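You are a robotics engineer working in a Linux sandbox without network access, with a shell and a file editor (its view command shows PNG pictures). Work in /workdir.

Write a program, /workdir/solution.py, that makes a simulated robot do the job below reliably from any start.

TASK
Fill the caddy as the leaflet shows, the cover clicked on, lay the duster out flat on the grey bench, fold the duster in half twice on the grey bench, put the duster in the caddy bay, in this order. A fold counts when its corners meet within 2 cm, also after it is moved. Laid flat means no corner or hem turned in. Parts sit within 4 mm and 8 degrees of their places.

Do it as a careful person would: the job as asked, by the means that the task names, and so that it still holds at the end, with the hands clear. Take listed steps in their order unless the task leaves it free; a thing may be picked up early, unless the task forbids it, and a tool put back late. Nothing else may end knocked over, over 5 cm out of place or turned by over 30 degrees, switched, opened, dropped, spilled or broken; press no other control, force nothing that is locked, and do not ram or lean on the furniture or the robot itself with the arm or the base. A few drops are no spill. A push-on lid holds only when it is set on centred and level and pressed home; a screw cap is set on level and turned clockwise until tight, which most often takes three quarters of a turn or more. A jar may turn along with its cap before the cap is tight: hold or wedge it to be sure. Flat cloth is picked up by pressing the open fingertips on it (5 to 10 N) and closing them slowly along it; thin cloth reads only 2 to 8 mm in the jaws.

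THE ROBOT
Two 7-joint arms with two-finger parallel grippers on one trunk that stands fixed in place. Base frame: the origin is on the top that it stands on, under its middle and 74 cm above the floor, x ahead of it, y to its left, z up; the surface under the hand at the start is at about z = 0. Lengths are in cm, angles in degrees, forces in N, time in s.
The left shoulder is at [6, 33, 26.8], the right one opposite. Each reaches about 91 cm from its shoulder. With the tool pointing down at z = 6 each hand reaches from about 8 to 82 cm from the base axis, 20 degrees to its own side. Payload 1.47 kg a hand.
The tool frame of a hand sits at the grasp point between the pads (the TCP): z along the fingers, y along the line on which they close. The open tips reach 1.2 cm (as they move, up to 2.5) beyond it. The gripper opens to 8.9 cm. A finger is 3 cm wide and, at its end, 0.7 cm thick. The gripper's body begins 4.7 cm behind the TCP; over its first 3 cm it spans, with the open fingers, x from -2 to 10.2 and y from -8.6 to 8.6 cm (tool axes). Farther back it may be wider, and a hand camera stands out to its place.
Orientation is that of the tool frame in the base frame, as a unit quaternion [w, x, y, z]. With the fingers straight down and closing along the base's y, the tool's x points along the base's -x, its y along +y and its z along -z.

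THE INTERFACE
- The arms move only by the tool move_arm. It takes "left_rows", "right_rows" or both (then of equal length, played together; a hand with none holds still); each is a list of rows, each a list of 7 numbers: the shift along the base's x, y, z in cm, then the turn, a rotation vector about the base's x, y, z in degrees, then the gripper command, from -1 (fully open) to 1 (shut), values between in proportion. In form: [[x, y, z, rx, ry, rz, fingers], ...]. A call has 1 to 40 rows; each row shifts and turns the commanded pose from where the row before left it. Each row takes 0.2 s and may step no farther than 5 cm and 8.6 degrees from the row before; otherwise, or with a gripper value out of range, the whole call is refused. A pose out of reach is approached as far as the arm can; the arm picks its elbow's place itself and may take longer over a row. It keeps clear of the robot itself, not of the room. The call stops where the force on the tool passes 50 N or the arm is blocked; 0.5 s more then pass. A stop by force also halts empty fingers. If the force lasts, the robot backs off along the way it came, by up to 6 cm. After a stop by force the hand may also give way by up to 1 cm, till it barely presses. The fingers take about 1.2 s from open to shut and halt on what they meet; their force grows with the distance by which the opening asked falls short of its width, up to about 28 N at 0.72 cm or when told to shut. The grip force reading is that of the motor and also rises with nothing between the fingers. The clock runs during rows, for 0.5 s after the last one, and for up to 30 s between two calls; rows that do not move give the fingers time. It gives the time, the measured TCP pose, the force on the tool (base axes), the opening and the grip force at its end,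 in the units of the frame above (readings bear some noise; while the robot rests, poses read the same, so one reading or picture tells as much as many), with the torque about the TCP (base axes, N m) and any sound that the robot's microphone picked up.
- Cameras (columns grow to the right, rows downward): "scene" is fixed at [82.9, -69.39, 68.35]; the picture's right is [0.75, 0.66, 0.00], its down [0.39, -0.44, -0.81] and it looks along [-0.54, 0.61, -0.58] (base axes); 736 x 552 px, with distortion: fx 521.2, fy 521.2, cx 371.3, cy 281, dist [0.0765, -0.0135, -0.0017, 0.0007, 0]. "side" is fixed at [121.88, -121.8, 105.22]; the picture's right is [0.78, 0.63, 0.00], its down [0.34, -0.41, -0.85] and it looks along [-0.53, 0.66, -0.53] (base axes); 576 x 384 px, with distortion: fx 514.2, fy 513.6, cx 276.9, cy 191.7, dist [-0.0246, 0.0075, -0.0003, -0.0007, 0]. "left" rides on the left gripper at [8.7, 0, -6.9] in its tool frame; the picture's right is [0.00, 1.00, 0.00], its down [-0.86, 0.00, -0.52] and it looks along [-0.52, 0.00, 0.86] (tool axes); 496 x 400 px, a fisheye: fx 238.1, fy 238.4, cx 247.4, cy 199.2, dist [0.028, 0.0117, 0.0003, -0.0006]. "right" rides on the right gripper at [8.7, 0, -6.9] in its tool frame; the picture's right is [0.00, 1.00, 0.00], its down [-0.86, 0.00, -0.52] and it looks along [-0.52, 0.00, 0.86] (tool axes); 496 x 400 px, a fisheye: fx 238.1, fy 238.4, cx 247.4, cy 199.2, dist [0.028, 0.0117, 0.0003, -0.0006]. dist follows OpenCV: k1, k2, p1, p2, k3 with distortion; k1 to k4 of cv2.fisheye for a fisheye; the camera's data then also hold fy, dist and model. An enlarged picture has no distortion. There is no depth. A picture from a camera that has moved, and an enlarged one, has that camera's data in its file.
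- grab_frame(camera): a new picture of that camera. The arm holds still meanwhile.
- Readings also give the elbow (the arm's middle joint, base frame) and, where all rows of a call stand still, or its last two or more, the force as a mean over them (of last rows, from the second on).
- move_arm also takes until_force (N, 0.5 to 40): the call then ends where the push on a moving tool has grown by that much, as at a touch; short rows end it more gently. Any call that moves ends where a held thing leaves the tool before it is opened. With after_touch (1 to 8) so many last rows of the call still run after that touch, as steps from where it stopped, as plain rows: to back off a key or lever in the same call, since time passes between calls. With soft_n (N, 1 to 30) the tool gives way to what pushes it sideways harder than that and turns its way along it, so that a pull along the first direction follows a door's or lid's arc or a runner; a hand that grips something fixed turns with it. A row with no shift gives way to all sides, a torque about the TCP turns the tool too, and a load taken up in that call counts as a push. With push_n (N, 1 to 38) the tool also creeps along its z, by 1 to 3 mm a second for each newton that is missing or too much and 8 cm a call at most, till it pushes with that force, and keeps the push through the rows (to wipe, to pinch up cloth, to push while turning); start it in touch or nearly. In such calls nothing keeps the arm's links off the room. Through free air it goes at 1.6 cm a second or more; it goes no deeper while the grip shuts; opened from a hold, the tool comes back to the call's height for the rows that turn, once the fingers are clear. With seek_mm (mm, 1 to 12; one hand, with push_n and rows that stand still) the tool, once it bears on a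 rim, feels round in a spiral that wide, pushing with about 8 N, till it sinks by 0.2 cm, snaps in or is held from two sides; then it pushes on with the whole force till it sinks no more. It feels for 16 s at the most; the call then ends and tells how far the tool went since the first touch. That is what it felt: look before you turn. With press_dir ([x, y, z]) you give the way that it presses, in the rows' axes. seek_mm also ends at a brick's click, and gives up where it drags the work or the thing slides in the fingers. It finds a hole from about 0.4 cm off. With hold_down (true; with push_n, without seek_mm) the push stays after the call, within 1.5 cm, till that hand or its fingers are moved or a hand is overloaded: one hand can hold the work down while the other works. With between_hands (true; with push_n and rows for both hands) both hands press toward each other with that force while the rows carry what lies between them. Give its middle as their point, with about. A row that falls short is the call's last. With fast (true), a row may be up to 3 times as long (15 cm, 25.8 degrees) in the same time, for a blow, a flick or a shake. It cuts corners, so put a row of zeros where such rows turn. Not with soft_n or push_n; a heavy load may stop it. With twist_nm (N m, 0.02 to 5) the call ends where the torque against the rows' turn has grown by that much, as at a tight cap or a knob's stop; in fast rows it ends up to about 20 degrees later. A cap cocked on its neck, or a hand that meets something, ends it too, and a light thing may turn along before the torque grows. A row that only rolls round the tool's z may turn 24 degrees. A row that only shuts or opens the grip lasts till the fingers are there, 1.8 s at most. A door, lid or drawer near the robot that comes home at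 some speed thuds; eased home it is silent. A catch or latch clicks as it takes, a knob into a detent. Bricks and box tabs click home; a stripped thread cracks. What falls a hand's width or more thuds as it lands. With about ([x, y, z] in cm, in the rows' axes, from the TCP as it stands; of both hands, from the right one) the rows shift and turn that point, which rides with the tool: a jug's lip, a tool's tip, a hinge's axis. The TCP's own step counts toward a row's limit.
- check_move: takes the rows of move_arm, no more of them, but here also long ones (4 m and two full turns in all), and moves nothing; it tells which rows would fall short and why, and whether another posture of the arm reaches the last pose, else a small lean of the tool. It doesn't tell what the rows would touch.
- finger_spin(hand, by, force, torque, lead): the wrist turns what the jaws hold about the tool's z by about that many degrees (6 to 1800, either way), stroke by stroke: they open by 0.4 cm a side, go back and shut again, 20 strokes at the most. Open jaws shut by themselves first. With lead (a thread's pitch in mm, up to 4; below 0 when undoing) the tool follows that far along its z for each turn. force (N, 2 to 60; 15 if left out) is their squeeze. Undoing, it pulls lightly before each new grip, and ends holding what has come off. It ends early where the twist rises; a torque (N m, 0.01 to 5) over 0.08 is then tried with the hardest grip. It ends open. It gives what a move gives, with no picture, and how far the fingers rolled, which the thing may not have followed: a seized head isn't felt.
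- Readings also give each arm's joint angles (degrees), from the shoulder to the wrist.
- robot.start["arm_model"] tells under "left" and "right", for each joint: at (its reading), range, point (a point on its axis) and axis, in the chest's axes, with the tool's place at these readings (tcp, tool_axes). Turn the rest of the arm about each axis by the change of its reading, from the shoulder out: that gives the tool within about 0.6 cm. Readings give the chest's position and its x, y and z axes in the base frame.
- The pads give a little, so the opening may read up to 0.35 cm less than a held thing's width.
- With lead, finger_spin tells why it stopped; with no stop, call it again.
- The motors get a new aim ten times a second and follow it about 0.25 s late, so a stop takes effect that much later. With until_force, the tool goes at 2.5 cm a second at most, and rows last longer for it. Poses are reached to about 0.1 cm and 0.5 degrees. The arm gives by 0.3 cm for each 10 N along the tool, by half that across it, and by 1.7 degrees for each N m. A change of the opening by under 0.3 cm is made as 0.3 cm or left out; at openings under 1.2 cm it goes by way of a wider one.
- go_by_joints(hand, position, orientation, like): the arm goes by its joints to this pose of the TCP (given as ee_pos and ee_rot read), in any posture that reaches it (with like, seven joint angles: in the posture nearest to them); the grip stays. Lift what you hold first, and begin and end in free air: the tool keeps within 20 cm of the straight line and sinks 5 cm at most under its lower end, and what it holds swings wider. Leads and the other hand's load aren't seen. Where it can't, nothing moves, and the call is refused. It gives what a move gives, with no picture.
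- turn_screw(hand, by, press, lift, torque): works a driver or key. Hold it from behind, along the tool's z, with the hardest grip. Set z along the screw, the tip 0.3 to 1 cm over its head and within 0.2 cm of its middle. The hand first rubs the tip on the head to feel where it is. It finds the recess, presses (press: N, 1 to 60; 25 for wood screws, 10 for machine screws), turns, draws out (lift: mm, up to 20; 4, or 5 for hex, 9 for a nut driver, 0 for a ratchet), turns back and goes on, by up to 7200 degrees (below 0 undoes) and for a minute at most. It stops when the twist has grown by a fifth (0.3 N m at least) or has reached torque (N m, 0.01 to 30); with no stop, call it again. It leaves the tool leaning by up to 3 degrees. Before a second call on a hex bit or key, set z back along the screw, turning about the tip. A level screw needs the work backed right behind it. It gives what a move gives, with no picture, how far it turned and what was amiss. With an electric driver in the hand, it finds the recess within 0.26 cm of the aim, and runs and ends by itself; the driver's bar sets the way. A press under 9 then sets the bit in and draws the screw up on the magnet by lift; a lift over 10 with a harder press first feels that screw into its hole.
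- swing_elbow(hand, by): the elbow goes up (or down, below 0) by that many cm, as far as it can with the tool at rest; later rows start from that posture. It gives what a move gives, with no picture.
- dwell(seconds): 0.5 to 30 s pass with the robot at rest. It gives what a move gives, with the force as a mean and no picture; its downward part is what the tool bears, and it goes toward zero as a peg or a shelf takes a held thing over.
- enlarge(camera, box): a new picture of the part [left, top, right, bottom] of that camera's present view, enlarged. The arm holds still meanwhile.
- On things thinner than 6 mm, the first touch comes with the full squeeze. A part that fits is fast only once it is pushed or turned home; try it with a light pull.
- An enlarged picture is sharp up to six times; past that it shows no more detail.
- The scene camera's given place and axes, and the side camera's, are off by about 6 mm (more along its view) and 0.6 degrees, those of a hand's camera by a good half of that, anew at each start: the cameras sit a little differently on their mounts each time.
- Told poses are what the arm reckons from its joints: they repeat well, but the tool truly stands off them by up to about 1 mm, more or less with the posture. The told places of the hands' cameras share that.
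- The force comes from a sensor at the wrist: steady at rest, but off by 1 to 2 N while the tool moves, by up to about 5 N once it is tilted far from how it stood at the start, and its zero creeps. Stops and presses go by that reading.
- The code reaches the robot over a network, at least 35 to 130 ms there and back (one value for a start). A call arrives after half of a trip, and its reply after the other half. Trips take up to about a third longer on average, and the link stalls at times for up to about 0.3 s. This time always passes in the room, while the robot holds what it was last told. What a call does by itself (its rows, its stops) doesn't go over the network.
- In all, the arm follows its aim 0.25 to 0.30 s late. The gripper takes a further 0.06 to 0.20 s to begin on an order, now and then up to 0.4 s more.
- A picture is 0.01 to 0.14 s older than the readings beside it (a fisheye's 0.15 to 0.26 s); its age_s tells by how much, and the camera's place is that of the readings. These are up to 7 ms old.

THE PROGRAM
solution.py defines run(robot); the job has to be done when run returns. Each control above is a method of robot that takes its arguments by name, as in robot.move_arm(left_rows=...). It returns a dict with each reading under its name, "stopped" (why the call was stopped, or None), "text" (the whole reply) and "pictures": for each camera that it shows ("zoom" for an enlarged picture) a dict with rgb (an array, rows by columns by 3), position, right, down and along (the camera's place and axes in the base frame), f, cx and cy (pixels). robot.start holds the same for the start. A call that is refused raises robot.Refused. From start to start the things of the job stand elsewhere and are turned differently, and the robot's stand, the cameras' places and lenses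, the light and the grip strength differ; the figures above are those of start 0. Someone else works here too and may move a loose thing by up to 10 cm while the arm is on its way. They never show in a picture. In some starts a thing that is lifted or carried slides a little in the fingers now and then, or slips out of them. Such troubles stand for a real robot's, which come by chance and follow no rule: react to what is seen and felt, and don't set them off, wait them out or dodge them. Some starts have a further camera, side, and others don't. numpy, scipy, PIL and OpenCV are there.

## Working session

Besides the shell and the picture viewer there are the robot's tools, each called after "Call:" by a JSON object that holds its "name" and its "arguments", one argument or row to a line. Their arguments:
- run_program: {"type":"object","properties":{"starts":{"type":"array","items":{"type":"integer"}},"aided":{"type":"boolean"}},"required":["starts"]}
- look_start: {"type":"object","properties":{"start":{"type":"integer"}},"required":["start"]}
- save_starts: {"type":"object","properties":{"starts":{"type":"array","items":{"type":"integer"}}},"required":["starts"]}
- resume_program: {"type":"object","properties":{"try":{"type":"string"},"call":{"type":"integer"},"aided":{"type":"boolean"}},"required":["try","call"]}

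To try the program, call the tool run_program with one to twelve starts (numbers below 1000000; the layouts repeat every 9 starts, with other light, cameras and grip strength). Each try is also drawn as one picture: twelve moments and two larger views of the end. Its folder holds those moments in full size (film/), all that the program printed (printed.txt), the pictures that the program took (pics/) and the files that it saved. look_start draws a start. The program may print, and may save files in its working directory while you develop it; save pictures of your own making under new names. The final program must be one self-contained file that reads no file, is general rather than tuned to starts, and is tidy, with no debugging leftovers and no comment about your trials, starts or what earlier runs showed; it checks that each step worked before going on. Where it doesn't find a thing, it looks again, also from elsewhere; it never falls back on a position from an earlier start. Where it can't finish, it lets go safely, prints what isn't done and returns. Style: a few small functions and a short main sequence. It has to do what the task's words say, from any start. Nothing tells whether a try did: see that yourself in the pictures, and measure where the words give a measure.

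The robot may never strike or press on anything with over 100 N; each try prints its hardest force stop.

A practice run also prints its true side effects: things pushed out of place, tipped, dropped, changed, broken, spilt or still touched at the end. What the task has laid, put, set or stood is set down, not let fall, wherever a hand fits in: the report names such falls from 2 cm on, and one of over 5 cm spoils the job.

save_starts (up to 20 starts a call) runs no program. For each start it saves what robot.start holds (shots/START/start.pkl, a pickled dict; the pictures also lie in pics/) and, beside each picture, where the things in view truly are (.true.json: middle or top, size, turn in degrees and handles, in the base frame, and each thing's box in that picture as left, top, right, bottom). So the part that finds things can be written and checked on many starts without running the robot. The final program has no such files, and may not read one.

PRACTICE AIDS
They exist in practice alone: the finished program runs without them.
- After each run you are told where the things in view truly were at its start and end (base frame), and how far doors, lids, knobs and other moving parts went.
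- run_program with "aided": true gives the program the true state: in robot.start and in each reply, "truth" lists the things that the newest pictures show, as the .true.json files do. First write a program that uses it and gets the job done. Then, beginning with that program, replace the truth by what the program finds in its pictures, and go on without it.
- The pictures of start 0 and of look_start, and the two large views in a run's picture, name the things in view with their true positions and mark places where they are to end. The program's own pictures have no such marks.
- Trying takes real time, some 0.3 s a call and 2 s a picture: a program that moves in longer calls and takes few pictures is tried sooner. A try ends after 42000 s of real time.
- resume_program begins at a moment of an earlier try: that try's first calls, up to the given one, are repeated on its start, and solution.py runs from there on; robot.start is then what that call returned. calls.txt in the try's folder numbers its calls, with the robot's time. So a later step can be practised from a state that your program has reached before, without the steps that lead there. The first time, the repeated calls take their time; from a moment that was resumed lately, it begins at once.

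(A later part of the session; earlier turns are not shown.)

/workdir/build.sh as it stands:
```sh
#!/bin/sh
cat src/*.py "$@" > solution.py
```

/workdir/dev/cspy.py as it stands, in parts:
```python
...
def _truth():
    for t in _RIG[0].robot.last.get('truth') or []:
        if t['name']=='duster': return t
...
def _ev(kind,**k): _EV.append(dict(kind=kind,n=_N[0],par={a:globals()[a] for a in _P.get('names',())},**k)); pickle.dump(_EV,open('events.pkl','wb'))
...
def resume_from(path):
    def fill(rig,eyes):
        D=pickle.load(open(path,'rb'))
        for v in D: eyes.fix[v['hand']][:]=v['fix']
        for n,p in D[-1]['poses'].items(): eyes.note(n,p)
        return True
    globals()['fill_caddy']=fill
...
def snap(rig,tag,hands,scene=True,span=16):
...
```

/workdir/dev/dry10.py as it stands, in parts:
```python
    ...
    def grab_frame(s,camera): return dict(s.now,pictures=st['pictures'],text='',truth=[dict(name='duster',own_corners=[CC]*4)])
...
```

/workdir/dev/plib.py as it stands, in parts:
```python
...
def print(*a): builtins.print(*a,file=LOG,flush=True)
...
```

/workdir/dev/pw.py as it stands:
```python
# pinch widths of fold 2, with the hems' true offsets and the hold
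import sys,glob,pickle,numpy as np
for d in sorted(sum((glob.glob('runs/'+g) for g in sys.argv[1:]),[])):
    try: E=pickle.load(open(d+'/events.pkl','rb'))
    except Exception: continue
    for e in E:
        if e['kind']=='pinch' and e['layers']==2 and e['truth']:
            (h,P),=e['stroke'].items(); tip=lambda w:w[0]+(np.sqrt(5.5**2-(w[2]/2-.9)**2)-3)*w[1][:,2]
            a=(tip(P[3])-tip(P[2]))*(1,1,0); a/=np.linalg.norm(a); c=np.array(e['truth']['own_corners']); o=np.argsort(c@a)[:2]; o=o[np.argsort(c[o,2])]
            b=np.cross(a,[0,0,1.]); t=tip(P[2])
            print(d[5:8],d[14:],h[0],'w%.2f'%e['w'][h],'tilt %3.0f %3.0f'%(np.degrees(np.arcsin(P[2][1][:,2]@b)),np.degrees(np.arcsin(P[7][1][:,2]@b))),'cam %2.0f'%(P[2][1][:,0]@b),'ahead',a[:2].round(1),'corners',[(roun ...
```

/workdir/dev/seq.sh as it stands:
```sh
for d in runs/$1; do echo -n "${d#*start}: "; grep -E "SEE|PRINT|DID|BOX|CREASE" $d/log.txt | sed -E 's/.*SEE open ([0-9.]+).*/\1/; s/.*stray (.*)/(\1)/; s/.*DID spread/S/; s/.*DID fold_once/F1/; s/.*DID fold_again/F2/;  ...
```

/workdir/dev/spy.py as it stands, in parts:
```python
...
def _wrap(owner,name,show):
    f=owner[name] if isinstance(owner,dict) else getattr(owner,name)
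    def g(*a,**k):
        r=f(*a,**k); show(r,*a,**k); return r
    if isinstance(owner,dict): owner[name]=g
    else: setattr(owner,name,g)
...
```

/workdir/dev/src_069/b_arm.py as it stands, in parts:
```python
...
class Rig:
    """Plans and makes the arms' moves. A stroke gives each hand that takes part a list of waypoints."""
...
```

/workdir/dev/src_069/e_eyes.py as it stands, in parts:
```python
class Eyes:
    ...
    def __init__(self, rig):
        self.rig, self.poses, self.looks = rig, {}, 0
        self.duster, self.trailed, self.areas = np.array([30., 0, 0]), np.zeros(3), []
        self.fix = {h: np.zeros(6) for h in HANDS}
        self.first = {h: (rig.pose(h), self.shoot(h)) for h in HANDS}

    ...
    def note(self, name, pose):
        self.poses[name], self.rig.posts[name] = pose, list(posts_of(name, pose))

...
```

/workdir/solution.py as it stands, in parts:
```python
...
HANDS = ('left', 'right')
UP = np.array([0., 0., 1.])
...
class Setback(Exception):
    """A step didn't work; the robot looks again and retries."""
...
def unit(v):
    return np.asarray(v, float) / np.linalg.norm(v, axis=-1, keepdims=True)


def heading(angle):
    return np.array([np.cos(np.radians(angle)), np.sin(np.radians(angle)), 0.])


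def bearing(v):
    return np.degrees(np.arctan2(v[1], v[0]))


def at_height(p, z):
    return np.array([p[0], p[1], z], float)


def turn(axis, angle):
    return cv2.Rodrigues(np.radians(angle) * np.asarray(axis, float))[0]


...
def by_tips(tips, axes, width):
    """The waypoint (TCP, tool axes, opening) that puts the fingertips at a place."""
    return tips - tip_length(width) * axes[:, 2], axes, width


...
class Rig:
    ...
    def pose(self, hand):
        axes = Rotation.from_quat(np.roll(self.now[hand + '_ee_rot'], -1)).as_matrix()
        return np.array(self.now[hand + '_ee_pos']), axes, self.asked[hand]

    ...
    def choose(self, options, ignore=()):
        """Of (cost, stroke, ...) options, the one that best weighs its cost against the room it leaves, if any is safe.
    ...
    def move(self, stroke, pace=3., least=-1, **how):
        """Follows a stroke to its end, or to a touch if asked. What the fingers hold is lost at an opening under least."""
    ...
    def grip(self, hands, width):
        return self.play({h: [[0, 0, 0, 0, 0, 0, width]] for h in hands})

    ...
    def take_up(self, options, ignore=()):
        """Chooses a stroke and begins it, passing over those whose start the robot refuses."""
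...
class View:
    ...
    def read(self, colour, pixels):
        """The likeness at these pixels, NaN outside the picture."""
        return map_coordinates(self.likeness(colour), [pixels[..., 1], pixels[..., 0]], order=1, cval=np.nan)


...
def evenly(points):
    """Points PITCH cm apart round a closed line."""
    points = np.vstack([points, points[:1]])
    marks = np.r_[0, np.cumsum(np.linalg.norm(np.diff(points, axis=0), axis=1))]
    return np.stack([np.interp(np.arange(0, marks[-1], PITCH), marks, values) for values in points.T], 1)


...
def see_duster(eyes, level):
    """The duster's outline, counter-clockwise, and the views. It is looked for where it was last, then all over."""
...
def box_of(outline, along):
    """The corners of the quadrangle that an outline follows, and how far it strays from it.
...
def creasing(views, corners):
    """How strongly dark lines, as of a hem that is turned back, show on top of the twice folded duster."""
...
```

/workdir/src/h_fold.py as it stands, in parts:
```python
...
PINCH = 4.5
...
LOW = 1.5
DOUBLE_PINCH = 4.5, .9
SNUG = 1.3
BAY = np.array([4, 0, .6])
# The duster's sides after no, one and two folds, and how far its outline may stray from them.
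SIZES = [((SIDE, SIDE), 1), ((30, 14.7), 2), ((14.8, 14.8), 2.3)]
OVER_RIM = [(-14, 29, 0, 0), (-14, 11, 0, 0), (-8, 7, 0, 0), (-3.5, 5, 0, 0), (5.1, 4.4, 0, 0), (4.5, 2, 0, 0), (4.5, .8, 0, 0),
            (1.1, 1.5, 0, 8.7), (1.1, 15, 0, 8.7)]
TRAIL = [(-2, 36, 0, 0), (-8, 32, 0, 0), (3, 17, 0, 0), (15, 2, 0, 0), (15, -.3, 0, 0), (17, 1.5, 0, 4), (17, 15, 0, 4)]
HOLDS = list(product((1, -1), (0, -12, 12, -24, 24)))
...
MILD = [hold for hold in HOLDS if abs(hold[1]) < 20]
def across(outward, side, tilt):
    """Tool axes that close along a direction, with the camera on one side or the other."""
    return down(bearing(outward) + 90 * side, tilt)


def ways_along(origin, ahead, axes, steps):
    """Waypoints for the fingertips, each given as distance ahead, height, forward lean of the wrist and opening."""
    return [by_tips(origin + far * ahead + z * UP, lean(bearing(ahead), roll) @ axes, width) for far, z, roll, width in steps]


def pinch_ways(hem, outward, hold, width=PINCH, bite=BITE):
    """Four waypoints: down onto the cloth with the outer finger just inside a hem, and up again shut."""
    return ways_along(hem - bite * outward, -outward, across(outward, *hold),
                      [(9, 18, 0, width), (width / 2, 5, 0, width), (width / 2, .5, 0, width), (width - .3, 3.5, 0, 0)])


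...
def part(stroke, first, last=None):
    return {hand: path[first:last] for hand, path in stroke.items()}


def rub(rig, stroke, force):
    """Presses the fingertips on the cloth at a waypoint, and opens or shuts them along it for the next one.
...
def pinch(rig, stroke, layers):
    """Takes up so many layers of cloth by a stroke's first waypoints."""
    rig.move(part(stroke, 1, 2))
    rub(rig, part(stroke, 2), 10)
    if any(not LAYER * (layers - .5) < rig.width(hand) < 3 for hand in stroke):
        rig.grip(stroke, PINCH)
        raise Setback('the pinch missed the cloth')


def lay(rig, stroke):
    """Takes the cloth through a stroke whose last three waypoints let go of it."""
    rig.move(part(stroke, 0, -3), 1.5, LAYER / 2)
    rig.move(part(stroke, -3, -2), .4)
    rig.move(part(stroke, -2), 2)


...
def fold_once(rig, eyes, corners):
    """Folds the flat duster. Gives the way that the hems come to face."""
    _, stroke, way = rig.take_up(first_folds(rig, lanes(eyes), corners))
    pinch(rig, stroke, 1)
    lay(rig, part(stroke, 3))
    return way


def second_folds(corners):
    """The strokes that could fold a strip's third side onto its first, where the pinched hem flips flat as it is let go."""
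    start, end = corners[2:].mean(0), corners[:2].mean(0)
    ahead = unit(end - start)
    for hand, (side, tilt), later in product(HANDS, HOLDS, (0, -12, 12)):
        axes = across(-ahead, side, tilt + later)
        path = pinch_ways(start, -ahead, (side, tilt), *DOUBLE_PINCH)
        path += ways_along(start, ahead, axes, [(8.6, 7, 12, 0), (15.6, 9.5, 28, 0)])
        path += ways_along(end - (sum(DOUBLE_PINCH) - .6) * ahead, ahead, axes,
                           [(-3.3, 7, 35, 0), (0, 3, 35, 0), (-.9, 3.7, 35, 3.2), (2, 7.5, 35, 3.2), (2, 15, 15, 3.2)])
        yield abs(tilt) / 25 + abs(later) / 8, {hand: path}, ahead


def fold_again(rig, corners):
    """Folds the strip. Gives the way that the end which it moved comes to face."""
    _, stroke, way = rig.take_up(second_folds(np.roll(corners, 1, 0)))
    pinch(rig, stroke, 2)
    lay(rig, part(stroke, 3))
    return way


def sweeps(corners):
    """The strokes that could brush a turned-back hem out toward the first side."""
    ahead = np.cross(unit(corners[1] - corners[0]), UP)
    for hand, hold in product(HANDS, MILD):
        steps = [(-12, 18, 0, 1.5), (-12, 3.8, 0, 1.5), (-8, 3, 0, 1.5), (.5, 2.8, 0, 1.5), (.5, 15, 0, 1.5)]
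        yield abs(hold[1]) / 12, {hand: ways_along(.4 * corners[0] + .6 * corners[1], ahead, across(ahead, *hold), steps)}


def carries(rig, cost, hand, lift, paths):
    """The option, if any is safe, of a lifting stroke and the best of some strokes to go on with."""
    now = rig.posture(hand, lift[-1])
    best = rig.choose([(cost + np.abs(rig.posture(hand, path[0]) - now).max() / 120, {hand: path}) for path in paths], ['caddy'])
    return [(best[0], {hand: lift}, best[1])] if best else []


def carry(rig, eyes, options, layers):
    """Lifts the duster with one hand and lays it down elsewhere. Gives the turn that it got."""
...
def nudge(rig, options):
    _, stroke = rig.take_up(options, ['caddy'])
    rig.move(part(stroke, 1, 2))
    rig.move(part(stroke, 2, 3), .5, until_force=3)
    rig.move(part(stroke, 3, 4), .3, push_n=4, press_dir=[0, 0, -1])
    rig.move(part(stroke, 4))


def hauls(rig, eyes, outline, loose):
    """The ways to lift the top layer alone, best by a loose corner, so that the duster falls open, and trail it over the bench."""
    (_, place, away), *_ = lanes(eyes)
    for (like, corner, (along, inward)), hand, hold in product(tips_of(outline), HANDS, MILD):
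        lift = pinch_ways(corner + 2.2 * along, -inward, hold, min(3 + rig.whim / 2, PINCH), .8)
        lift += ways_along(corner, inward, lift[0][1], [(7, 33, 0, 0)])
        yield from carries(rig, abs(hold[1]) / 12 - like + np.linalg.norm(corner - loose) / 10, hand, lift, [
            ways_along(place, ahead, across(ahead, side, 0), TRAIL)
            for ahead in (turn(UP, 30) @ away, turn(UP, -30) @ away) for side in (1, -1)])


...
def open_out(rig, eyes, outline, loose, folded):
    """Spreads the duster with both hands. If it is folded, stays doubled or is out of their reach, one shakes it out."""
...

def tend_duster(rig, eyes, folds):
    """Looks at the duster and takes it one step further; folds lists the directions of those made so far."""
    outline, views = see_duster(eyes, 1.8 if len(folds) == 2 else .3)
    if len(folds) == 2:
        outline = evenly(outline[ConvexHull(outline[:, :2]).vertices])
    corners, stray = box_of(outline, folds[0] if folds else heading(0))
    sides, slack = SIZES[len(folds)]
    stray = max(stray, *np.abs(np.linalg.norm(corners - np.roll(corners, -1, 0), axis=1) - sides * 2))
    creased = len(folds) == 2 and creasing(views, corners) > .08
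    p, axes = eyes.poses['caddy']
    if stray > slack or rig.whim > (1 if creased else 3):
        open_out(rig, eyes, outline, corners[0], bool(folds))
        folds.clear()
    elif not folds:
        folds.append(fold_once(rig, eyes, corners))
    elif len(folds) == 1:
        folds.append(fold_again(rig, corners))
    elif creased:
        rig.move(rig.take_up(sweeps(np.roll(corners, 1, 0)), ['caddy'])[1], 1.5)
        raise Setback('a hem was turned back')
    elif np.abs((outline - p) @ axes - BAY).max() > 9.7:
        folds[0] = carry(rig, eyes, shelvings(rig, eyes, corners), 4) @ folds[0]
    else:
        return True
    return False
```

Call:
{"name": "resume_program", "arguments": {
  "try": "069_start208",
  "call": 366,
  "aided": true
}}

```text
start 208: the program ran to its end; ended at 826 s after 22 calls; force stops 0; side effects: none; picture: runs/078_start208/film.png
truly, at the start (base frame, cm): pump bottle middle [30.6, -30.1, 6.6], turned 98.0 degrees; slim black marker middle [28.9, -18.2, 6.9], turned 98.0 degrees; slim orange marker middle [29.7, -23.7, 6.9], turned 98.0 degrees; red eraser middle [39.3, -19.8, 2.5], turned 98.0 degrees; pump cover middle [40.6, -29.8, 2.6], turned 98.0 degrees; duster middle [27.4, 2.8, 2.0], its own corners [[36.1, 7.5, 0.3], [35.7, -2.5, 0.4], [17.6, -3.1, 0.3], [26.1, 14.9, 0.6]], 29% lying open; grey bench top [12.6, -2.0, 0.0], turned -90.0 degrees; caddy bay top [37.6, 39.0, 0.6], turned 90.0 degrees; small parts board middle [34.8, -24.5, 1.9], turned 98.0 degrees; cleaning caddy middle [37.6, 35.0, 2.0], turned 90.0 degrees
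truly, at the end (base frame, cm): pump bottle middle [30.7, 25.1, 6.3], turned 98.0 degrees; slim black marker middle [36.3, 22.8, 6.2], turned 105.0 degrees; slim orange marker middle [36.3, 27.1, 6.2], turned 95.0 degrees; red eraser middle [43.1, 25.1, 2.2], turned 0.0 degrees; pump cover middle [30.7, 25.1, 10.8], turned 82.0 degrees; duster middle [40.3, 11.2, 1.2], its own corners [[34.0, 17.7, 2.3], [33.6, 19.3, 1.3], [33.3, 18.6, 0.8], [33.9, 18.0, 0.3]], 27% lying open; grey bench top [12.6, -2.0, 0.0], turned -90.0 degrees; caddy bay top [37.6, 39.1, 0.6], turned 90.0 degrees; cleaning caddy middle [37.6, 35.1, 2.0], turned 90.0 degrees; small parts board middle [34.8, -24.5, 1.9], turned 98.0 degrees
{'w': 4.5, 'b': 0.3, 'force': 10, 'k': 0, 'run': '069_start208'} w 0.97 0.88  0.6, 0.6|  0.3, 1.3| -0.1,-0.3| MAX 1.6 [0.3 0.8 1.3 2.3]
```

```bash
cd /workdir && cat > q.txt <<'EOF'
79
run='069_start208',w=4.9,b=0
run='069_start208',w=5.3,b=-.4
EOF
sed -i 's/end - (sum(DOUBLE_PINCH) - .6) \* ahead/end - SHORT * ahead/; s/^DOUBLE_PINCH = 4.5, .9/DOUBLE_PINCH = 4.9, .35\nSHORT = 4.8/' src/h_fold.py && ./build.sh dev/spy.py dev/cspy.py dev/s19.py
```

```text
(no output)
```

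Call:
{"name": "resume_program", "arguments": {
  "try": "069_start208",
  "call": 366,
  "aided": true
}}

```text
start 208: the program ran to its end; ended at 828 s after 22 calls; force stops 0; side effects: none; picture: runs/079_start208/film.png
truly, at the start (base frame, cm): pump bottle middle [30.6, -30.1, 6.6], turned 98.0 degrees; slim black marker middle [28.9, -18.2, 6.9], turned 98.0 degrees; slim orange marker middle [29.7, -23.7, 6.9], turned 98.0 degrees; red eraser middle [39.3, -19.8, 2.5], turned 98.0 degrees; pump cover middle [40.6, -29.8, 2.6], turned 98.0 degrees; duster middle [27.4, 2.8, 2.0], its own corners [[36.1, 7.5, 0.3], [35.7, -2.5, 0.4], [17.6, -3.1, 0.3], [26.1, 14.9, 0.6]], 29% lying open; grey bench top [12.6, -2.0, 0.0], turned -90.0 degrees; caddy bay top [37.6, 39.0, 0.6], turned 90.0 degrees; small parts board middle [34.8, -24.5, 1.9], turned 98.0 degrees; cleaning caddy middle [37.6, 35.0, 2.0], turned 90.0 degrees
truly, at the end (base frame, cm): pump bottle middle [30.7, 25.1, 6.3], turned 98.0 degrees; slim black marker middle [36.3, 22.8, 6.2], turned 105.0 degrees; slim orange marker middle [36.3, 27.1, 6.2], turned 95.0 degrees; red eraser middle [43.1, 25.1, 2.2], turned 0.0 degrees; pump cover middle [30.7, 25.1, 10.8], turned 82.0 degrees; duster middle [40.3, 10.8, 1.2], its own corners [[34.2, 17.3, 2.3], [33.9, 19.0, 1.2], [33.4, 18.4, 0.8], [34.0, 17.8, 0.3]], 27% lying open; grey bench top [12.6, -2.0, 0.0], turned -90.0 degrees; caddy bay top [37.6, 39.1, 0.6], turned 90.0 degrees; cleaning caddy middle [37.6, 35.1, 2.0], turned 90.0 degrees; small parts board middle [34.8, -24.5, 1.9], turned 98.0 degrees
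{'w': 4.9, 'b': 0, 'force': 10, 'k': 0, 'run': '069_start208'} w 0.88 0.76  0.6, 0.6|  0.1, 1.2| -0.2,-0.5| MAX 1.7 [0.3 0.8 1.2 2.3]
```

Call:
{"name": "resume_program", "arguments": {
  "try": "069_start208",
  "call": 366,
  "aided": true
}}

```text
start 208: the program ran to its end; ended at 827 s after 22 calls; force stops 0; side effects: none; picture: runs/080_start208/film.png
truly, at the start (base frame, cm): pump bottle middle [30.6, -30.1, 6.6], turned 98.0 degrees; slim black marker middle [28.9, -18.2, 6.9], turned 98.0 degrees; slim orange marker middle [29.7, -23.7, 6.9], turned 98.0 degrees; red eraser middle [39.3, -19.8, 2.5], turned 98.0 degrees; pump cover middle [40.6, -29.8, 2.6], turned 98.0 degrees; duster middle [27.4, 2.8, 2.0], its own corners [[36.1, 7.5, 0.3], [35.7, -2.5, 0.4], [17.6, -3.1, 0.3], [26.1, 14.9, 0.6]], 29% lying open; grey bench top [12.6, -2.0, 0.0], turned -90.0 degrees; caddy bay top [37.6, 39.0, 0.6], turned 90.0 degrees; small parts board middle [34.8, -24.5, 1.9], turned 98.0 degrees; cleaning caddy middle [37.6, 35.0, 2.0], turned 90.0 degrees
truly, at the end (base frame, cm): pump bottle middle [30.7, 25.1, 6.3], turned 98.0 degrees; slim black marker middle [36.3, 22.8, 6.2], turned 105.0 degrees; slim orange marker middle [36.3, 27.1, 6.2], turned 95.0 degrees; red eraser middle [43.1, 25.1, 2.2], turned 0.0 degrees; pump cover middle [30.7, 25.1, 10.8], turned 82.0 degrees; duster middle [40.4, 10.7, 1.2], its own corners [[34.3, 17.3, 2.2], [33.8, 18.9, 1.2], [33.4, 18.1, 0.8], [33.9, 17.5, 0.3]], 27% lying open; grey bench top [12.6, -2.0, 0.0], turned -90.0 degrees; caddy bay top [37.6, 39.1, 0.6], turned 90.0 degrees; cleaning caddy middle [37.6, 35.1, 2.0], turned 90.0 degrees; small parts board middle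 [34.8, -24.5, 1.9], turned 98.0 degrees
{'w': 5.3, 'b': -0.4, 'force': 10, 'k': 0, 'run': '069_start208'} w 0.88 0.76  0.5, 0.6|  0.1, 1.4| -0.4,-0.2| MAX 1.7 [0.3 0.8 1.2 2.2]
```

```bash
cd /workdir
python3 dev/ev4.py '063*' '069*' | sed -E 's/  CA/\n CA/g; s/  F2/\n F2/g; s/ 3D [0-9.]+//g' | grep -E "^[0-9]|CA (A|E) " | sed -E 's/ F1.*//' | tr '\n' ' ' | sed -E 's/([0-9]{3}  )/\n\1/g' | grep CA | cut -c1-120
```

```text
189  B 0.4,0.4  CA A  1.8,-0.5|  0.6, 1.5| -0.6,-0.3| MAX 2.4 z0.9,1.9,2.1,3.0 w2.3 o0.27  CA E  0.1,-1.8| -0.6, 0.0| -1
190  B 0.7,0.5  CA E  6.5, 7.9|  5.9, 8.5|  6.1, 6.9| MAX 10.4 z0.8,1.1,1.4,2.5 w1.9 o0.25  CA A  5.2, 7.8|  4.5, 8.7|  
191  B 0.5,0.5  CA A  0.1,-0.1| -1.3, 1.3| -2.0,-0.5| MAX 2.1 z1.1,2.0,2.4,3.5 w2.4 o0.27  CA E  0.4, 0.4| -1.1, 1.5| -1
192  B 0.5,0.5  CA E  9.3, 9.2|  8.5, 9.8|  7.8, 8.0| MAX 13.1 z0.9,1.2,1.7,2.3 w1.6 o0.26  CA A  6.4, 8.7|  5.3, 9.8|  
193  B 0.5,0.5  CA A 14.0,-0.1| 12.9, 0.9| 12.0,-0.7| MAX 14.0 z0.9,1.1,1.7,2.5 w1.8 o0.24  CA E 11.3,-2.5|  9.6,-1.8|  
194  A 0.5,0.4  CA E  0.2,-0.2|  0.5, 1.9| -0.4, 0.3| MAX 2.1 z1.0,1.6,2.3,2.7 w1.9 o0.27  CA A  0.2, 0.0|  0.0, 2.1| -0
195  A 0.6,0.5  CA A  0.2, 0.4| -0.1, 1.7| -1.2, 0.0| MAX 2.0 z1.1,1.8,1.7,2.7 w2.3 o0.26  CA E  3.5, 3.0|  3.6, 4.3|  3
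196  A 0.5,0.5  CA E  0.0, 0.6| -0.5, 2.0| -0.9,-0.2| MAX 2.2 z1.1,1.6,1.7,2.9 w1.9 o0.27  CA A -0.1,-0.1| -0.7, 1.6| -0
197  A 0.4,0.4  CA A -0.0, 0.6| -0.3, 1.3| -1.6,-0.4| MAX 2.1 z1.0,1.8,2.3,2.9 w2.0 o0.26  CA E -0.1, 0.1| -0.1, 0.7| -1
198  A 0.5,0.5  CA A  1.1, 0.7|  0.9, 1.5| -0.2,-0.1| MAX 2.0 z0.9,1.4,1.8,2.6 w2.1 o0.25  CA E  0.7, 0.0|  0.9, 0.9| -0
199  A 0.5,0.5  CA E  0.3,-0.4| -0.3, 0.3| -0.9,-1.8| MAX 2.2 z1.0,1.7,2.1,2.9 w1.8 o0.27  CA A  0.4,-1.0|  0.1, 0.1|  0
200  A 0.5,0.5  CA A  0.7,-0.1|  0.9, 0.4|  0.7,-2.0| MAX 2.4 z0.9,1.5,2.0,3.0 w2.0 o0.26  CA E  0.1,-0.6|  0.0, 0.5|  0
201  A 0.4,0.4  CA A  0.3,-0.1|  0.3, 0.7|  0.1,-1.3| MAX 1.9 z0.9,1.6,2.4,3.1 w2.1 o0.26 
202  B 0.4,0.4  CA A  0.4,-0.2|  0.1, 1.0|  0.3,-1.1| MAX 2.1 z0.9,1.6,2.0,3.4 w2.0 o0.25 
203  A 0.4,0.4  CA A  0.2, 0.5| -0.2, 1.6| -1.1,-0.2| MAX 2.0 z1.0,1.6,1.6,2.8 w1.9 o0.26 
204  A 0.4,0.4  CA A  0.4, 0.5|  0.6, 0.6|  1.0,-2.0| MAX 2.6 z1.0,1.6,2.3,3.3 w1.9 o0.25 
206  B 0.6,0.4  CA A  0.4, 0.3|  0.7, 0.8|  0.9,-1.2| MAX 2.0 z0.9,1.5,2.1,3.3 w2.0 o0.25 
208  A 0.4,0.4  CA A  0.5, 0.0|  0.1, 0.4|  0.1,-1.5| MAX 1.9 z1.0,1.8,2.4,3.0 w2.2 o0.25 
211  A 0.4,0.4  CA A -1.3, 0.8| -1.0, 1.3| -0.6,-0.4| MAX 1.7 z1.0,1.4,2.2,2.9 w2.3 o0.26 
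```

```bash
cd /workdir && grep -h -B1 "SNAP pat" runs/069*/log.txt | grep -E "until_force|SNAP" | sed -E 's/\[\[.*//; s/stopped in.*//' | awk 'NR%3!=0' | cut -c1-100 | head -20; sed -n 8,22p dev/s16.py | cut -c1-220; python3 - <<'EOF'
import pickle
for st in (193,190,192):
    E=pickle.load(open(f'/workdir/runs/063_start{st}/events.pkl','rb')); print(st,[(e['kind'][0]+str(e.get('layers','')),e['n']) for e in E][-22:])
EOF
```

```text
[732 #343]   move_arm {'until_force': 3} l [45.43 -3.09  1.98] F[-0.5  0.3  2.7] w8.88 
[738 #346] SNAP pat [44.4 -2.   0.5] 
[748 #355] SNAP pat [44.  -1.5  0.9] 
[855 #397]   move_arm {'until_force': 3} r [34.29 12.71  2.11] F[-0.1  0.5  1.4] w8.89 
[865 #406]   move_arm {'until_force': 3} r [34.37 12.82  2.2 ] F[-0.3  0.5  1.4] w8.76 
[871 #409] SNAP pat [34.4 10.6  1. ] 
[1082 #514] SNAP pat [35.2 10.4  0.7] 
[1086 #520]   move_arm {'until_force': 3} r [35.77 11.67  2.22] F[-1.2  0.   2.4] w8.76 
[920 #418]   move_arm {'until_force': 3} l [35.41 10.45  2.02] F[0.1 1.5 2.8] w8.89 
[926 #421] SNAP pat [35.2  9.2  0.6] 
[936 #430] SNAP pat [35.1  8.5  0.9] 
[731 #347]   move_arm {'until_force': 3} r [36.1  13.78  2.19] F[-0.7 -0.2  1.5] w8.88 
[740 #356]   move_arm {'until_force': 3} r [36.04 13.79  2.26] F[0.1 0.2 1.9] w8.72 
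[746 #359] SNAP pat [36.5 11.7  1.1] 
[1000 #466] SNAP pat [34.4 20.6  0.6] 
[1004 #472]   move_arm {'until_force': 3} r [34.13 22.1   2.2 ] F[0.5 0.7 1. ] w8.72 
[915 #414]   move_arm {'until_force': 3} l [33.65 13.41  2.07] F[0.2 0.4 1.7] w8.88 
[921 #417] SNAP pat [33.9 12.   0.6] 
[931 #426] SNAP pat [33.9 11.3  0.9] 
[1260 #556]   move_arm {'until_force': 3} l [33.84 13.12  1.99] F[0.2 0.4 3.1] w8.88 
    if _S['tag'] and s.pose(hands[0])[0][2]<14: snap(s,_S['tag'],hands)
    return r
Rig.play=play
def shelvings(rig, eyes, corners):
    p, axes = eyes.poses['caddy']
    along=unit(corners[1]-corners[0])
    if VAR=='A': hem,outward,bite,at,quarters=corners[0]+4.5*along,np.cross(along,UP),1.7,(-.3,-1.8,0),(90,180,270)
    else: hem,outward,bite,at,quarters=corners[0],turn(UP,-45)@np.cross(along,UP),3.2,(1.4,0,0),(135,225)
    frames = [axes @ turn(UP, quarter) for quarter in quarters]
    for hand, hold in product(HANDS, MILD):
        lift = pinch_ways(hem, outward, hold, 8.5, bite)
        lift += ways_along(hem, -outward, lift[0][1], [(13, 11, 0, 0), (13, 29, 0, 0)])
        yield from carries(rig, abs(hold[1]) / 12, hand, lift, [
            ways_along(p + axes @ BAY + frame @ at, frame[:, 0], across(frame[:, 0], *hold), OVER_RIM) for frame in frames])
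def _box(eyes,folds):
193 [('s', 254), ('p1', 263), ('s', 296), ('p1', 306), ('s', 335), ('p1', 343), ('l', 352), ('s', 363), ('p2', 368), ('l', 376), ('s', 388), ('p4', 399), ('l', 428), ('s', 436), ('l', 442), ('s', 449), ('l', 455), ('s', 462), ('p4', 473), ('l', 502), ('s', 516)]
190 [('p1', 219), ('s', 249), ('p1', 259), ('s', 292), ('p1', 301), ('s', 334), ('p1', 344), ('l', 353), ('s', 365), ('p2', 370), ('l', 378), ('s', 389), ('p4', 400), ('l', 429), ('s', 437), ('l', 443), ('s', 450), ('l', 456), ('s', 463), ('p4', 474), ('l', 505), ('s', 513)]
192 [('p1', 241), ('s', 275), ('p1', 284), ('s', 317), ('p1', 327), ('s', 356), ('p1', 367), ('l', 376), ('s', 389), ('p2', 397), ('l', 405), ('s', 417), ('p4', 428), ('l', 459), ('s', 467), ('l', 473), ('s', 480), ('l', 486), ('s', 493), ('p4', 504), ('l', 535), ('s', 543)]
```

```bash
cd /workdir && python3 - <<'EOF'
s=open('src/h_fold.py').read()
def rep(a,b,n=1):
    global s
    assert s.count(a)>=1,a
    s=s.replace(a,b)
rep("DOUBLE_PINCH = 4.9, .35\n","DOUBLE_PINCH = 4.9, .25\nSTACK_PINCH = 8.5, 1.7\n")
rep("SNUG = 1.3\n","SNUG = -.3, 1.5\n")
rep("TRAIL = [","PAT = [(-3.2, 18, 0, 8.7), (-3.2, 4, 7, 8.7), (-3.2, .9, 7, 8.7), (-4.7, .9, 7, 5.7), (-3.2, 1.2, 7, 8.7), (-3.2, 5, 7, 8.7)]\nTRAIL = [")
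rep("""        rig.grip(stroke, PINCH)
""","""        rub(rig, {hand: [rig.pose(hand), path[2]] for hand, path in stroke.items()}, 7)
""")
a=s.index("def shelvings"); b=s.index("def hauls")
s=s[:a]+'''def pat(rig, corners):
    """Pats the hems that the second fold brought together: one finger rests on the duster, the other pushes its edge."""
    outward = unit(corners[0] - corners[1])
    edge = corners[0] - 1.3 * np.cross(UP, outward)
    options = [(abs(hold[1]) / 12, {hand: ways_along(edge, outward, across(outward, *hold), PAT)})
               for hand, hold in product(HANDS, MILD)]
    if rig.choose(options):
        _, stroke = rig.take_up(options)
        rig.move(part(stroke, 1, 2))
        rig.move(part(stroke, 2), .3)


def shelvings(rig, eyes, corners):
    """The ways to lift the folded duster next to its loose corners and trail it into the bay."""
    along = unit(corners[1] - corners[0])
    hem, outward = corners[0] + 4.5 * along, np.cross(along, UP)
    p, axes = eyes.poses['caddy']
    frames = [axes @ turn(UP, quarter) for quarter in (90, 180, 270)]
    for hand, hold in product(HANDS, MILD):
        lift = pinch_ways(hem, outward, hold, *STACK_PINCH)
        lift += ways_along(hem, -outward, lift[0][1], [(13, 11, 0, 0), (13, 29, 0, 0)])
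        yield from carries(rig, abs(hold[1]) / 12, hand, lift, [
            ways_along(p + axes @ BAY + frame @ (-.3, -1.8, 0), frame[:, 0], across(frame[:, 0], *hold), OVER_RIM)
            for frame in frames])


def nudges(eyes, corners):
    """The strokes that could slide the duster's loose corners snug into a corner of the bay."""
    p, axes = eyes.poses['caddy']
    hems = unit(corners[0] + corners[1] - corners[2] - corners[3])
    twist = turn(UP, (bearing(axes[:, 0]) - bearing(hems) + 45) % 90 - 45)
    sides = np.array([hems, np.cross(hems, UP)])
    start = corners[0] - (4.5, 4.2) @ sides
    end = at_height(p + axes @ BAY, 0) + twist @ (np.add(SNUG, (4.9, 5.2)) @ sides)
    for hand, hold in product(HANDS, MILD):
        axes = across(hems, *hold)
        yield abs(hold[1]) / 12, {hand: [by_tips(start + z * UP, axes, 5) for z in (18, 6, 1.5)]
                                  + [by_tips(end + z * UP, twist @ axes, 5) for z in (2.7, 18)]}


def nudge(rig, eyes, corners):
    _, stroke = rig.take_up(nudges(eyes, corners), ['caddy'])
    rig.move(part(stroke, 1, 2))
    rig.move(part(stroke, 2, 3), .5, until_force=3)
    rig.move(part(stroke, 3, 4), .3, push_n=4, press_dir=[0, 0, -1])
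    rig.move(part(stroke, 4))


'''+s[b:]
a=s.index("def tend_duster")
s=s[:a]+'''def tend_duster(rig, eyes, steps):
    """Looks at the duster and takes it one step further; steps lists those made since it lay flat."""
    folds = steps.count('folded')
    outline, views = see_duster(eyes, 1.8 if folds == 2 else .3)
    if folds == 2:
        outline = evenly(outline[ConvexHull(outline[:, :2]).vertices])
    corners, stray = box_of(outline, eyes.hems)
    sides, slack = SIZES[folds]
    stray = max(stray, *np.abs(np.linalg.norm(corners - np.roll(corners, -1, 0), axis=1) - sides * 2))
    creased = folds == 2 and 'nudged' not in steps and creasing(views, corners) > .08
    p, axes = eyes.poses['caddy']
    outside = np.abs((outline - p) @ axes - BAY).max() - 10.2
    if stray > slack or rig.whim > (1 if creased else 3):
        open_out(rig, eyes, outline, corners[0], folds > 0)
        steps.clear()
    elif folds == 0:
        eyes.hems = fold_once(rig, eyes, corners)
        steps.append('folded')
    elif folds == 1:
        fold_again(rig, corners)
        steps.append('folded')
    elif creased:
        rig.move(rig.take_up(sweeps(np.roll(corners, 1, 0)), ['caddy'])[1], 1.5)
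        raise Setback('a hem was turned back')
    elif outside > 3:
        pat(rig, corners)
        eyes.hems = carry(rig, eyes, shelvings(rig, eyes, corners), 4) @ eyes.hems
    elif outside > 0 or 'nudged' not in steps:
        steps.append('nudged')
        nudge(rig, eyes, corners)
    else:
        return True
    return False
'''
rep("""    \"\"\"Folds the strip. Gives the way that the end which it moved comes to face.\"\"\"
    _, stroke, way = rig""","""    _, stroke = rig""")
rep("""    pinch(rig, stroke, 2)
    lay(rig, part(stroke, 3))
    return way
""","""    pinch(rig, stroke, 2)
    lay(rig, part(stroke, 3))
""")
rep("/ 8, {hand: path}, ahead","/ 8, {hand: path}")
open('src/h_fold.py','w').write(s)
s=open('src/e_eyes.py').read()
rep("self.duster, self.trailed, self.areas = np.array([30., 0, 0]), np.zeros(3), []","self.duster, self.hems, self.trailed, self.areas = np.array([30., 0, 0]), heading(0), np.zeros(3), []")
open('src/e_eyes.py','w').write(s)
EOF
cat >> dev/cspy.py <<'EOF'
_wrap(globals(),'nudge',lambda r,*a:(note('DID nudge'),_ev('lay',r=np.eye(3),stroke={'left':0})))
_wrap(globals(),'pat',lambda r,*a:note('DID pat'))
EOF
sed -i 's|s/.\*DID carry/C/;|s/.*DID carry/C/; s/.*DID nudge/N/; s/.*DID pat/P/;|' dev/seq.sh
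cat > dev/s20.py <<'EOF'

# ---- study: pat, carry, nudge from a twice-folded state; each run takes the next line of q.txt (first line: first run number)
import glob as _g
_Q=open('/workdir/q.txt').read().strip().split('\n')
_K=max(int(d.split('/')[-1][:3]) for d in _g.glob('/workdir/runs/[0-9]*'))-int(_Q[0])
V=dict(w=8.5,b=1.7,pat=0,nudge=0,k=0); V.update(eval('dict(%s)'%_Q[1+min(max(_K,0),len(_Q)-2)]))
resume_from('/workdir/runs/%s/views.pkl'%V['run']); STACK_PINCH=V['w'],V['b']; globals().update(V.get('g',{}))
def _corners(rig):
    for cam in ('scene',*HANDS):
        rig.robot.grab_frame(camera=cam)
        if _truth(): return np.array(_truth()['own_corners'])
def tend_duster(rig,eyes,folds):
    E=pickle.load(open('/workdir/runs/%s/events.pkl'%V['run'],'rb')); i=[i for i,e in enumerate(E) if e['kind']=='lay' and len(e['stroke'])==2][V['k']]; e,see=E[i:i+2]
    u=e['r']; v=np.cross(u,UP); c=np.array(see['truth']['own_corners']); o=np.argsort(-c@v); R,L=(x[np.argsort(c[x,2])] for x in (o[:2],o[2:])); order=[*R,*L[::-1]]
    o=next(a for a,b in zip(E[i:],E[i+1:]) if b['kind']=='pinch' and b['layers']==4)['outline']; box=lambda o,u:box_of(evenly(o[ConvexHull(o[:,:2]).vertices]),u)[0]
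    def show(tag,u):
        c=_corners(rig); v=np.cross(u,UP); print(tag,' '.join('%4.1f,%4.1f|'%((c[k]-c[order[0]])@u,(c[k]-c[order[0]])@v) for k in order[1:]),'MAX %.1f'%np.linalg.norm(c[:,None,:2]-c[:,:2],axis=2).max(),c[order,2])
    C=box(o,u); show(_Q[1+min(max(_K,0),len(_Q)-2)],u)
    try:
        if V['pat']: pat(rig,C); show('pat',u)
        u=carry(rig,eyes,shelvings(rig,eyes,C),4)@u; show('carry %.2f'%max([e for e in _EV if e['kind']=='pinch'][-1]['w'].values()),u)
        if V['nudge']: nudge(rig,eyes,box(see_duster(eyes,1.8)[0],u)); show('nudge',u)
    except Setback as e: print(e)
    return True
EOF
cat > q.txt <<'EOF'
81
run='063_start193',b=1.0,pat=1,nudge=1
run='063_start193',b=1.7
run='063_start193',b=.4
run='063_start193',b=1.0
EOF
./build.sh dev/spy.py dev/cspy.py dev/s20.py; python3 -m pyflakes solution.py 2>&1 | head; python3 -c "import ast;ast.parse(open('solution.py').read())"
```

```text
python3.13: No module named pyflakes
```

Call:
{"name": "resume_program", "arguments": {
  "try": "063_start193",
  "call": 388,
  "aided": true
}}

```text
start 193: the program ran to its end; ended at 946 s after 52 calls; force stops 0; side effects: none; picture: runs/081_start193/film.png
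truly, at the start (base frame, cm): pump bottle middle [30.5, -35.4, 6.6], turned 86.0 degrees; slim black marker middle [31.3, -23.5, 6.9], turned 86.0 degrees; slim orange marker middle [30.9, -28.9, 6.9], turned 86.0 degrees; red eraser middle [41.1, -27.1, 2.5], turned 86.0 degrees; pump cover middle [40.4, -37.1, 2.6], turned 86.0 degrees; duster middle [27.4, 2.8, 2.0], its own corners [[36.1, 7.5, 0.3], [35.7, -2.5, 0.4], [17.6, -3.1, 0.3], [26.1, 14.9, 0.6]], 29% lying open; grey bench top [12.6, -2.0, 0.0], turned -90.0 degrees; caddy bay top [37.6, 39.0, 0.6], turned 90.0 degrees; small parts board middle [35.8, -30.8, 1.9], turned 86.0 degrees; cleaning caddy middle [37.6, 35.0, 2.0], turned 90.0 degrees
truly, at the end (base frame, cm): pump bottle middle [31.1, 25.5, 6.3], turned 104.0 degrees; slim black marker middle [36.8, 23.3, 6.2], turned 89.0 degrees; slim orange marker middle [36.7, 27.6, 6.2], turned 98.0 degrees; red eraser middle [43.6, 25.7, 2.2], turned 0.0 degrees; pump cover middle [31.1, 25.5, 10.8], turned 54.0 degrees; duster middle [35.8, 42.2, 2.0], its own corners [[30.2, 47.3, 0.9], [29.1, 48.1, 3.5], [29.3, 49.7, 3.1], [28.7, 48.9, 1.9]], 25% lying open; grey bench top [12.6, -2.0, 0.0], turned -90.0 degrees; caddy bay top [37.8, 39.6, 0.6], turned 90.0 degrees; cleaning caddy middle [37.9, 35.6, 2.0], turned 90.0 degrees; board eraser middle [68.0, 64.6, 25.9], turned 0.0 degrees
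run='063_start193',b=1.0,pat=1,nudge=1  1.0, 0.1|  0.4, 0.6|  0.0,-1.1| MAX 1.7 [0.3 1.  1.4 2.6]
pat  0.9, 0.1|  0.3, 0.7|  0.3,-1.1| MAX 1.8 [0.3 1.  1.4 2.8]
carry 2.24  1.3, 2.0|  0.7, 2.6|  0.9, 0.8| MAX 2.7 [0.9 1.8 2.2 3.7]
nudge  1.3, 1.7|  0.7, 2.5|  1.0, 0.9| MAX 2.6 [0.9 1.9 3.1 3.5]
```

```bash
cd /workdir && cat >> dev/s20.py <<'EOF'
_play=Rig.play; _carry=carry; _ON=[0]
def _p(s,rows,**k):
    r=_play(s,rows,**k)
    if _ON[0] and s.asked[next(iter(rows))]==0: snap(s,'c',list(rows),span=30)
    return r
Rig.play=_p
def carry(*a):
    _ON[0]=V.get('snap',1); r=_carry(*a); _ON[0]=0; return r
EOF
./build.sh dev/spy.py dev/cspy.py dev/s20.py
```

```text
(no output)
```

Call:
{"name": "resume_program", "arguments": {
  "try": "063_start193",
  "call": 388,
  "aided": true
}}

```text
start 193: the program ran to its end; ended at 885 s after 55 calls; force stops 0; side effects: none; picture: runs/082_start193/film.png
truly, at the start (base frame, cm): pump bottle middle [30.5, -35.4, 6.6], turned 86.0 degrees; slim black marker middle [31.3, -23.5, 6.9], turned 86.0 degrees; slim orange marker middle [30.9, -28.9, 6.9], turned 86.0 degrees; red eraser middle [41.1, -27.1, 2.5], turned 86.0 degrees; pump cover middle [40.4, -37.1, 2.6], turned 86.0 degrees; duster middle [27.4, 2.8, 2.0], its own corners [[36.1, 7.5, 0.3], [35.7, -2.5, 0.4], [17.6, -3.1, 0.3], [26.1, 14.9, 0.6]], 29% lying open; grey bench top [12.6, -2.0, 0.0], turned -90.0 degrees; caddy bay top [37.6, 39.0, 0.6], turned 90.0 degrees; small parts board middle [35.8, -30.8, 1.9], turned 86.0 degrees; cleaning caddy middle [37.6, 35.0, 2.0], turned 90.0 degrees
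truly, at the end (base frame, cm): pump bottle middle [31.1, 25.3, 6.3], turned 104.0 degrees; slim black marker middle [36.8, 23.2, 6.2], turned 89.0 degrees; slim orange marker middle [36.8, 27.4, 6.2], turned 98.0 degrees; red eraser middle [43.6, 25.5, 2.2], turned 0.0 degrees; pump cover middle [31.1, 25.3, 10.8], turned 54.0 degrees; duster middle [36.5, 38.5, 1.9], its own corners [[30.3, 44.7, 0.9], [31.3, 43.7, 4.4], [30.3, 45.6, 3.5], [29.0, 44.6, 3.3]], 26% lying open; grey bench top [12.6, -2.0, 0.0], turned -90.0 degrees; caddy bay top [37.9, 39.4, 0.6], turned 90.0 degrees; cleaning caddy middle [37.9, 35.4, 2.0], turned 90.0 degrees; board eraser middle [68.0, 64.6, 25.9], turned 0.0 degrees
run='063_start193',b=1.7  1.0, 0.1|  0.4, 0.6|  0.0,-1.1| MAX 1.7 [0.3 1.  1.4 2.6]
carry 1.85  1.3, 0.0| -0.1, 0.9| -0.9,-1.1| MAX 2.5 [0.9 3.3 3.5 4.4]
```

Call:
{"name": "resume_program", "arguments": {
  "try": "063_start193",
  "call": 388,
  "aided": true
}}

```text
start 193: the program ran to its end; ended at 889 s after 55 calls; force stops 0; side effects: none; picture: runs/083_start193/film.png
truly, at the start (base frame, cm): pump bottle middle [30.5, -35.4, 6.6], turned 86.0 degrees; slim black marker middle [31.3, -23.5, 6.9], turned 86.0 degrees; slim orange marker middle [30.9, -28.9, 6.9], turned 86.0 degrees; red eraser middle [41.1, -27.1, 2.5], turned 86.0 degrees; pump cover middle [40.4, -37.1, 2.6], turned 86.0 degrees; duster middle [27.4, 2.8, 2.0], its own corners [[36.1, 7.5, 0.3], [35.7, -2.5, 0.4], [17.6, -3.1, 0.3], [26.1, 14.9, 0.6]], 29% lying open; grey bench top [12.6, -2.0, 0.0], turned -90.0 degrees; caddy bay top [37.6, 39.0, 0.6], turned 90.0 degrees; small parts board middle [35.8, -30.8, 1.9], turned 86.0 degrees; cleaning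 caddy middle [37.6, 35.0, 2.0], turned 90.0 degrees
truly, at the end (base frame, cm): pump bottle middle [31.1, 25.3, 6.3], turned 104.0 degrees; slim black marker middle [36.8, 23.2, 6.2], turned 89.0 degrees; slim orange marker middle [36.8, 27.4, 6.2], turned 98.0 degrees; red eraser middle [43.6, 25.5, 2.2], turned 0.0 degrees; pump cover middle [31.1, 25.3, 10.8], turned 54.0 degrees; duster middle [38.8, 38.4, 1.8], its own corners [[31.8, 45.1, 0.9], [32.1, 43.7, 3.1], [31.7, 45.6, 2.1], [31.1, 44.9, 1.7]], 26% lying open; grey bench top [12.6, -2.0, 0.0], turned -90.0 degrees; caddy bay top [37.9, 39.4, 0.6], turned 90.0 degrees; cleaning caddy middle [37.9, 35.4, 2.0], turned 90.0 degrees; board eraser middle [68.0, 64.6, 25.9], turned 0.0 degrees
run='063_start193',b=.4  1.0, 0.1|  0.4, 0.6|  0.0,-1.1| MAX 1.7 [0.3 1.  1.4 2.6]
carry 2.17  0.7,-0.1|  0.1, 0.5| -0.2,-1.4| MAX 1.9 [0.9 1.7 2.1 3.1]
```

Call:
{"name": "resume_program", "arguments": {
  "try": "063_start193",
  "call": 388,
  "aided": true
}}

```text
start 193: the program ran to its end; ended at 882 s after 55 calls; force stops 0; side effects: none; picture: runs/084_start193/film.png
truly, at the start (base frame, cm): pump bottle middle [30.5, -35.4, 6.6], turned 86.0 degrees; slim black marker middle [31.3, -23.5, 6.9], turned 86.0 degrees; slim orange marker middle [30.9, -28.9, 6.9], turned 86.0 degrees; red eraser middle [41.1, -27.1, 2.5], turned 86.0 degrees; pump cover middle [40.4, -37.1, 2.6], turned 86.0 degrees; duster middle [27.4, 2.8, 2.0], its own corners [[36.1, 7.5, 0.3], [35.7, -2.5, 0.4], [17.6, -3.1, 0.3], [26.1, 14.9, 0.6]], 29% lying open; grey bench top [12.6, -2.0, 0.0], turned -90.0 degrees; caddy bay top [37.6, 39.0, 0.6], turned 90.0 degrees; small parts board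 middle [35.8, -30.8, 1.9], turned 86.0 degrees; cleaning caddy middle [37.6, 35.0, 2.0], turned 90.0 degrees
truly, at the end (base frame, cm): pump bottle middle [31.1, 25.3, 6.3], turned 104.0 degrees; slim black marker middle [36.8, 23.2, 6.2], turned 89.0 degrees; slim orange marker middle [36.8, 27.4, 6.2], turned 98.0 degrees; red eraser middle [43.6, 25.5, 2.2], turned 0.0 degrees; pump cover middle [31.1, 25.3, 10.8], turned 54.0 degrees; duster middle [38.5, 38.6, 2.0], its own corners [[33.6, 43.6, 0.9], [31.8, 44.0, 3.4], [31.4, 45.9, 2.4], [31.1, 45.2, 1.3]], 25% lying open; grey bench top [12.6, -2.0, 0.0], turned -90.0 degrees; caddy bay top [37.9, 39.4, 0.6], turned 90.0 degrees; cleaning caddy middle [37.9, 35.4, 2.0], turned 90.0 degrees; board eraser middle [68.0, 64.6, 25.9], turned 0.0 degrees
run='063_start193',b=1.0  1.0, 0.1|  0.4, 0.6|  0.0,-1.1| MAX 1.7 [0.3 1.  1.4 2.6]
carry 2.20  2.3, 1.8|  2.0, 2.5|  1.8, 0.6| MAX 3.2 [0.9 1.3 2.4 3.4]
```

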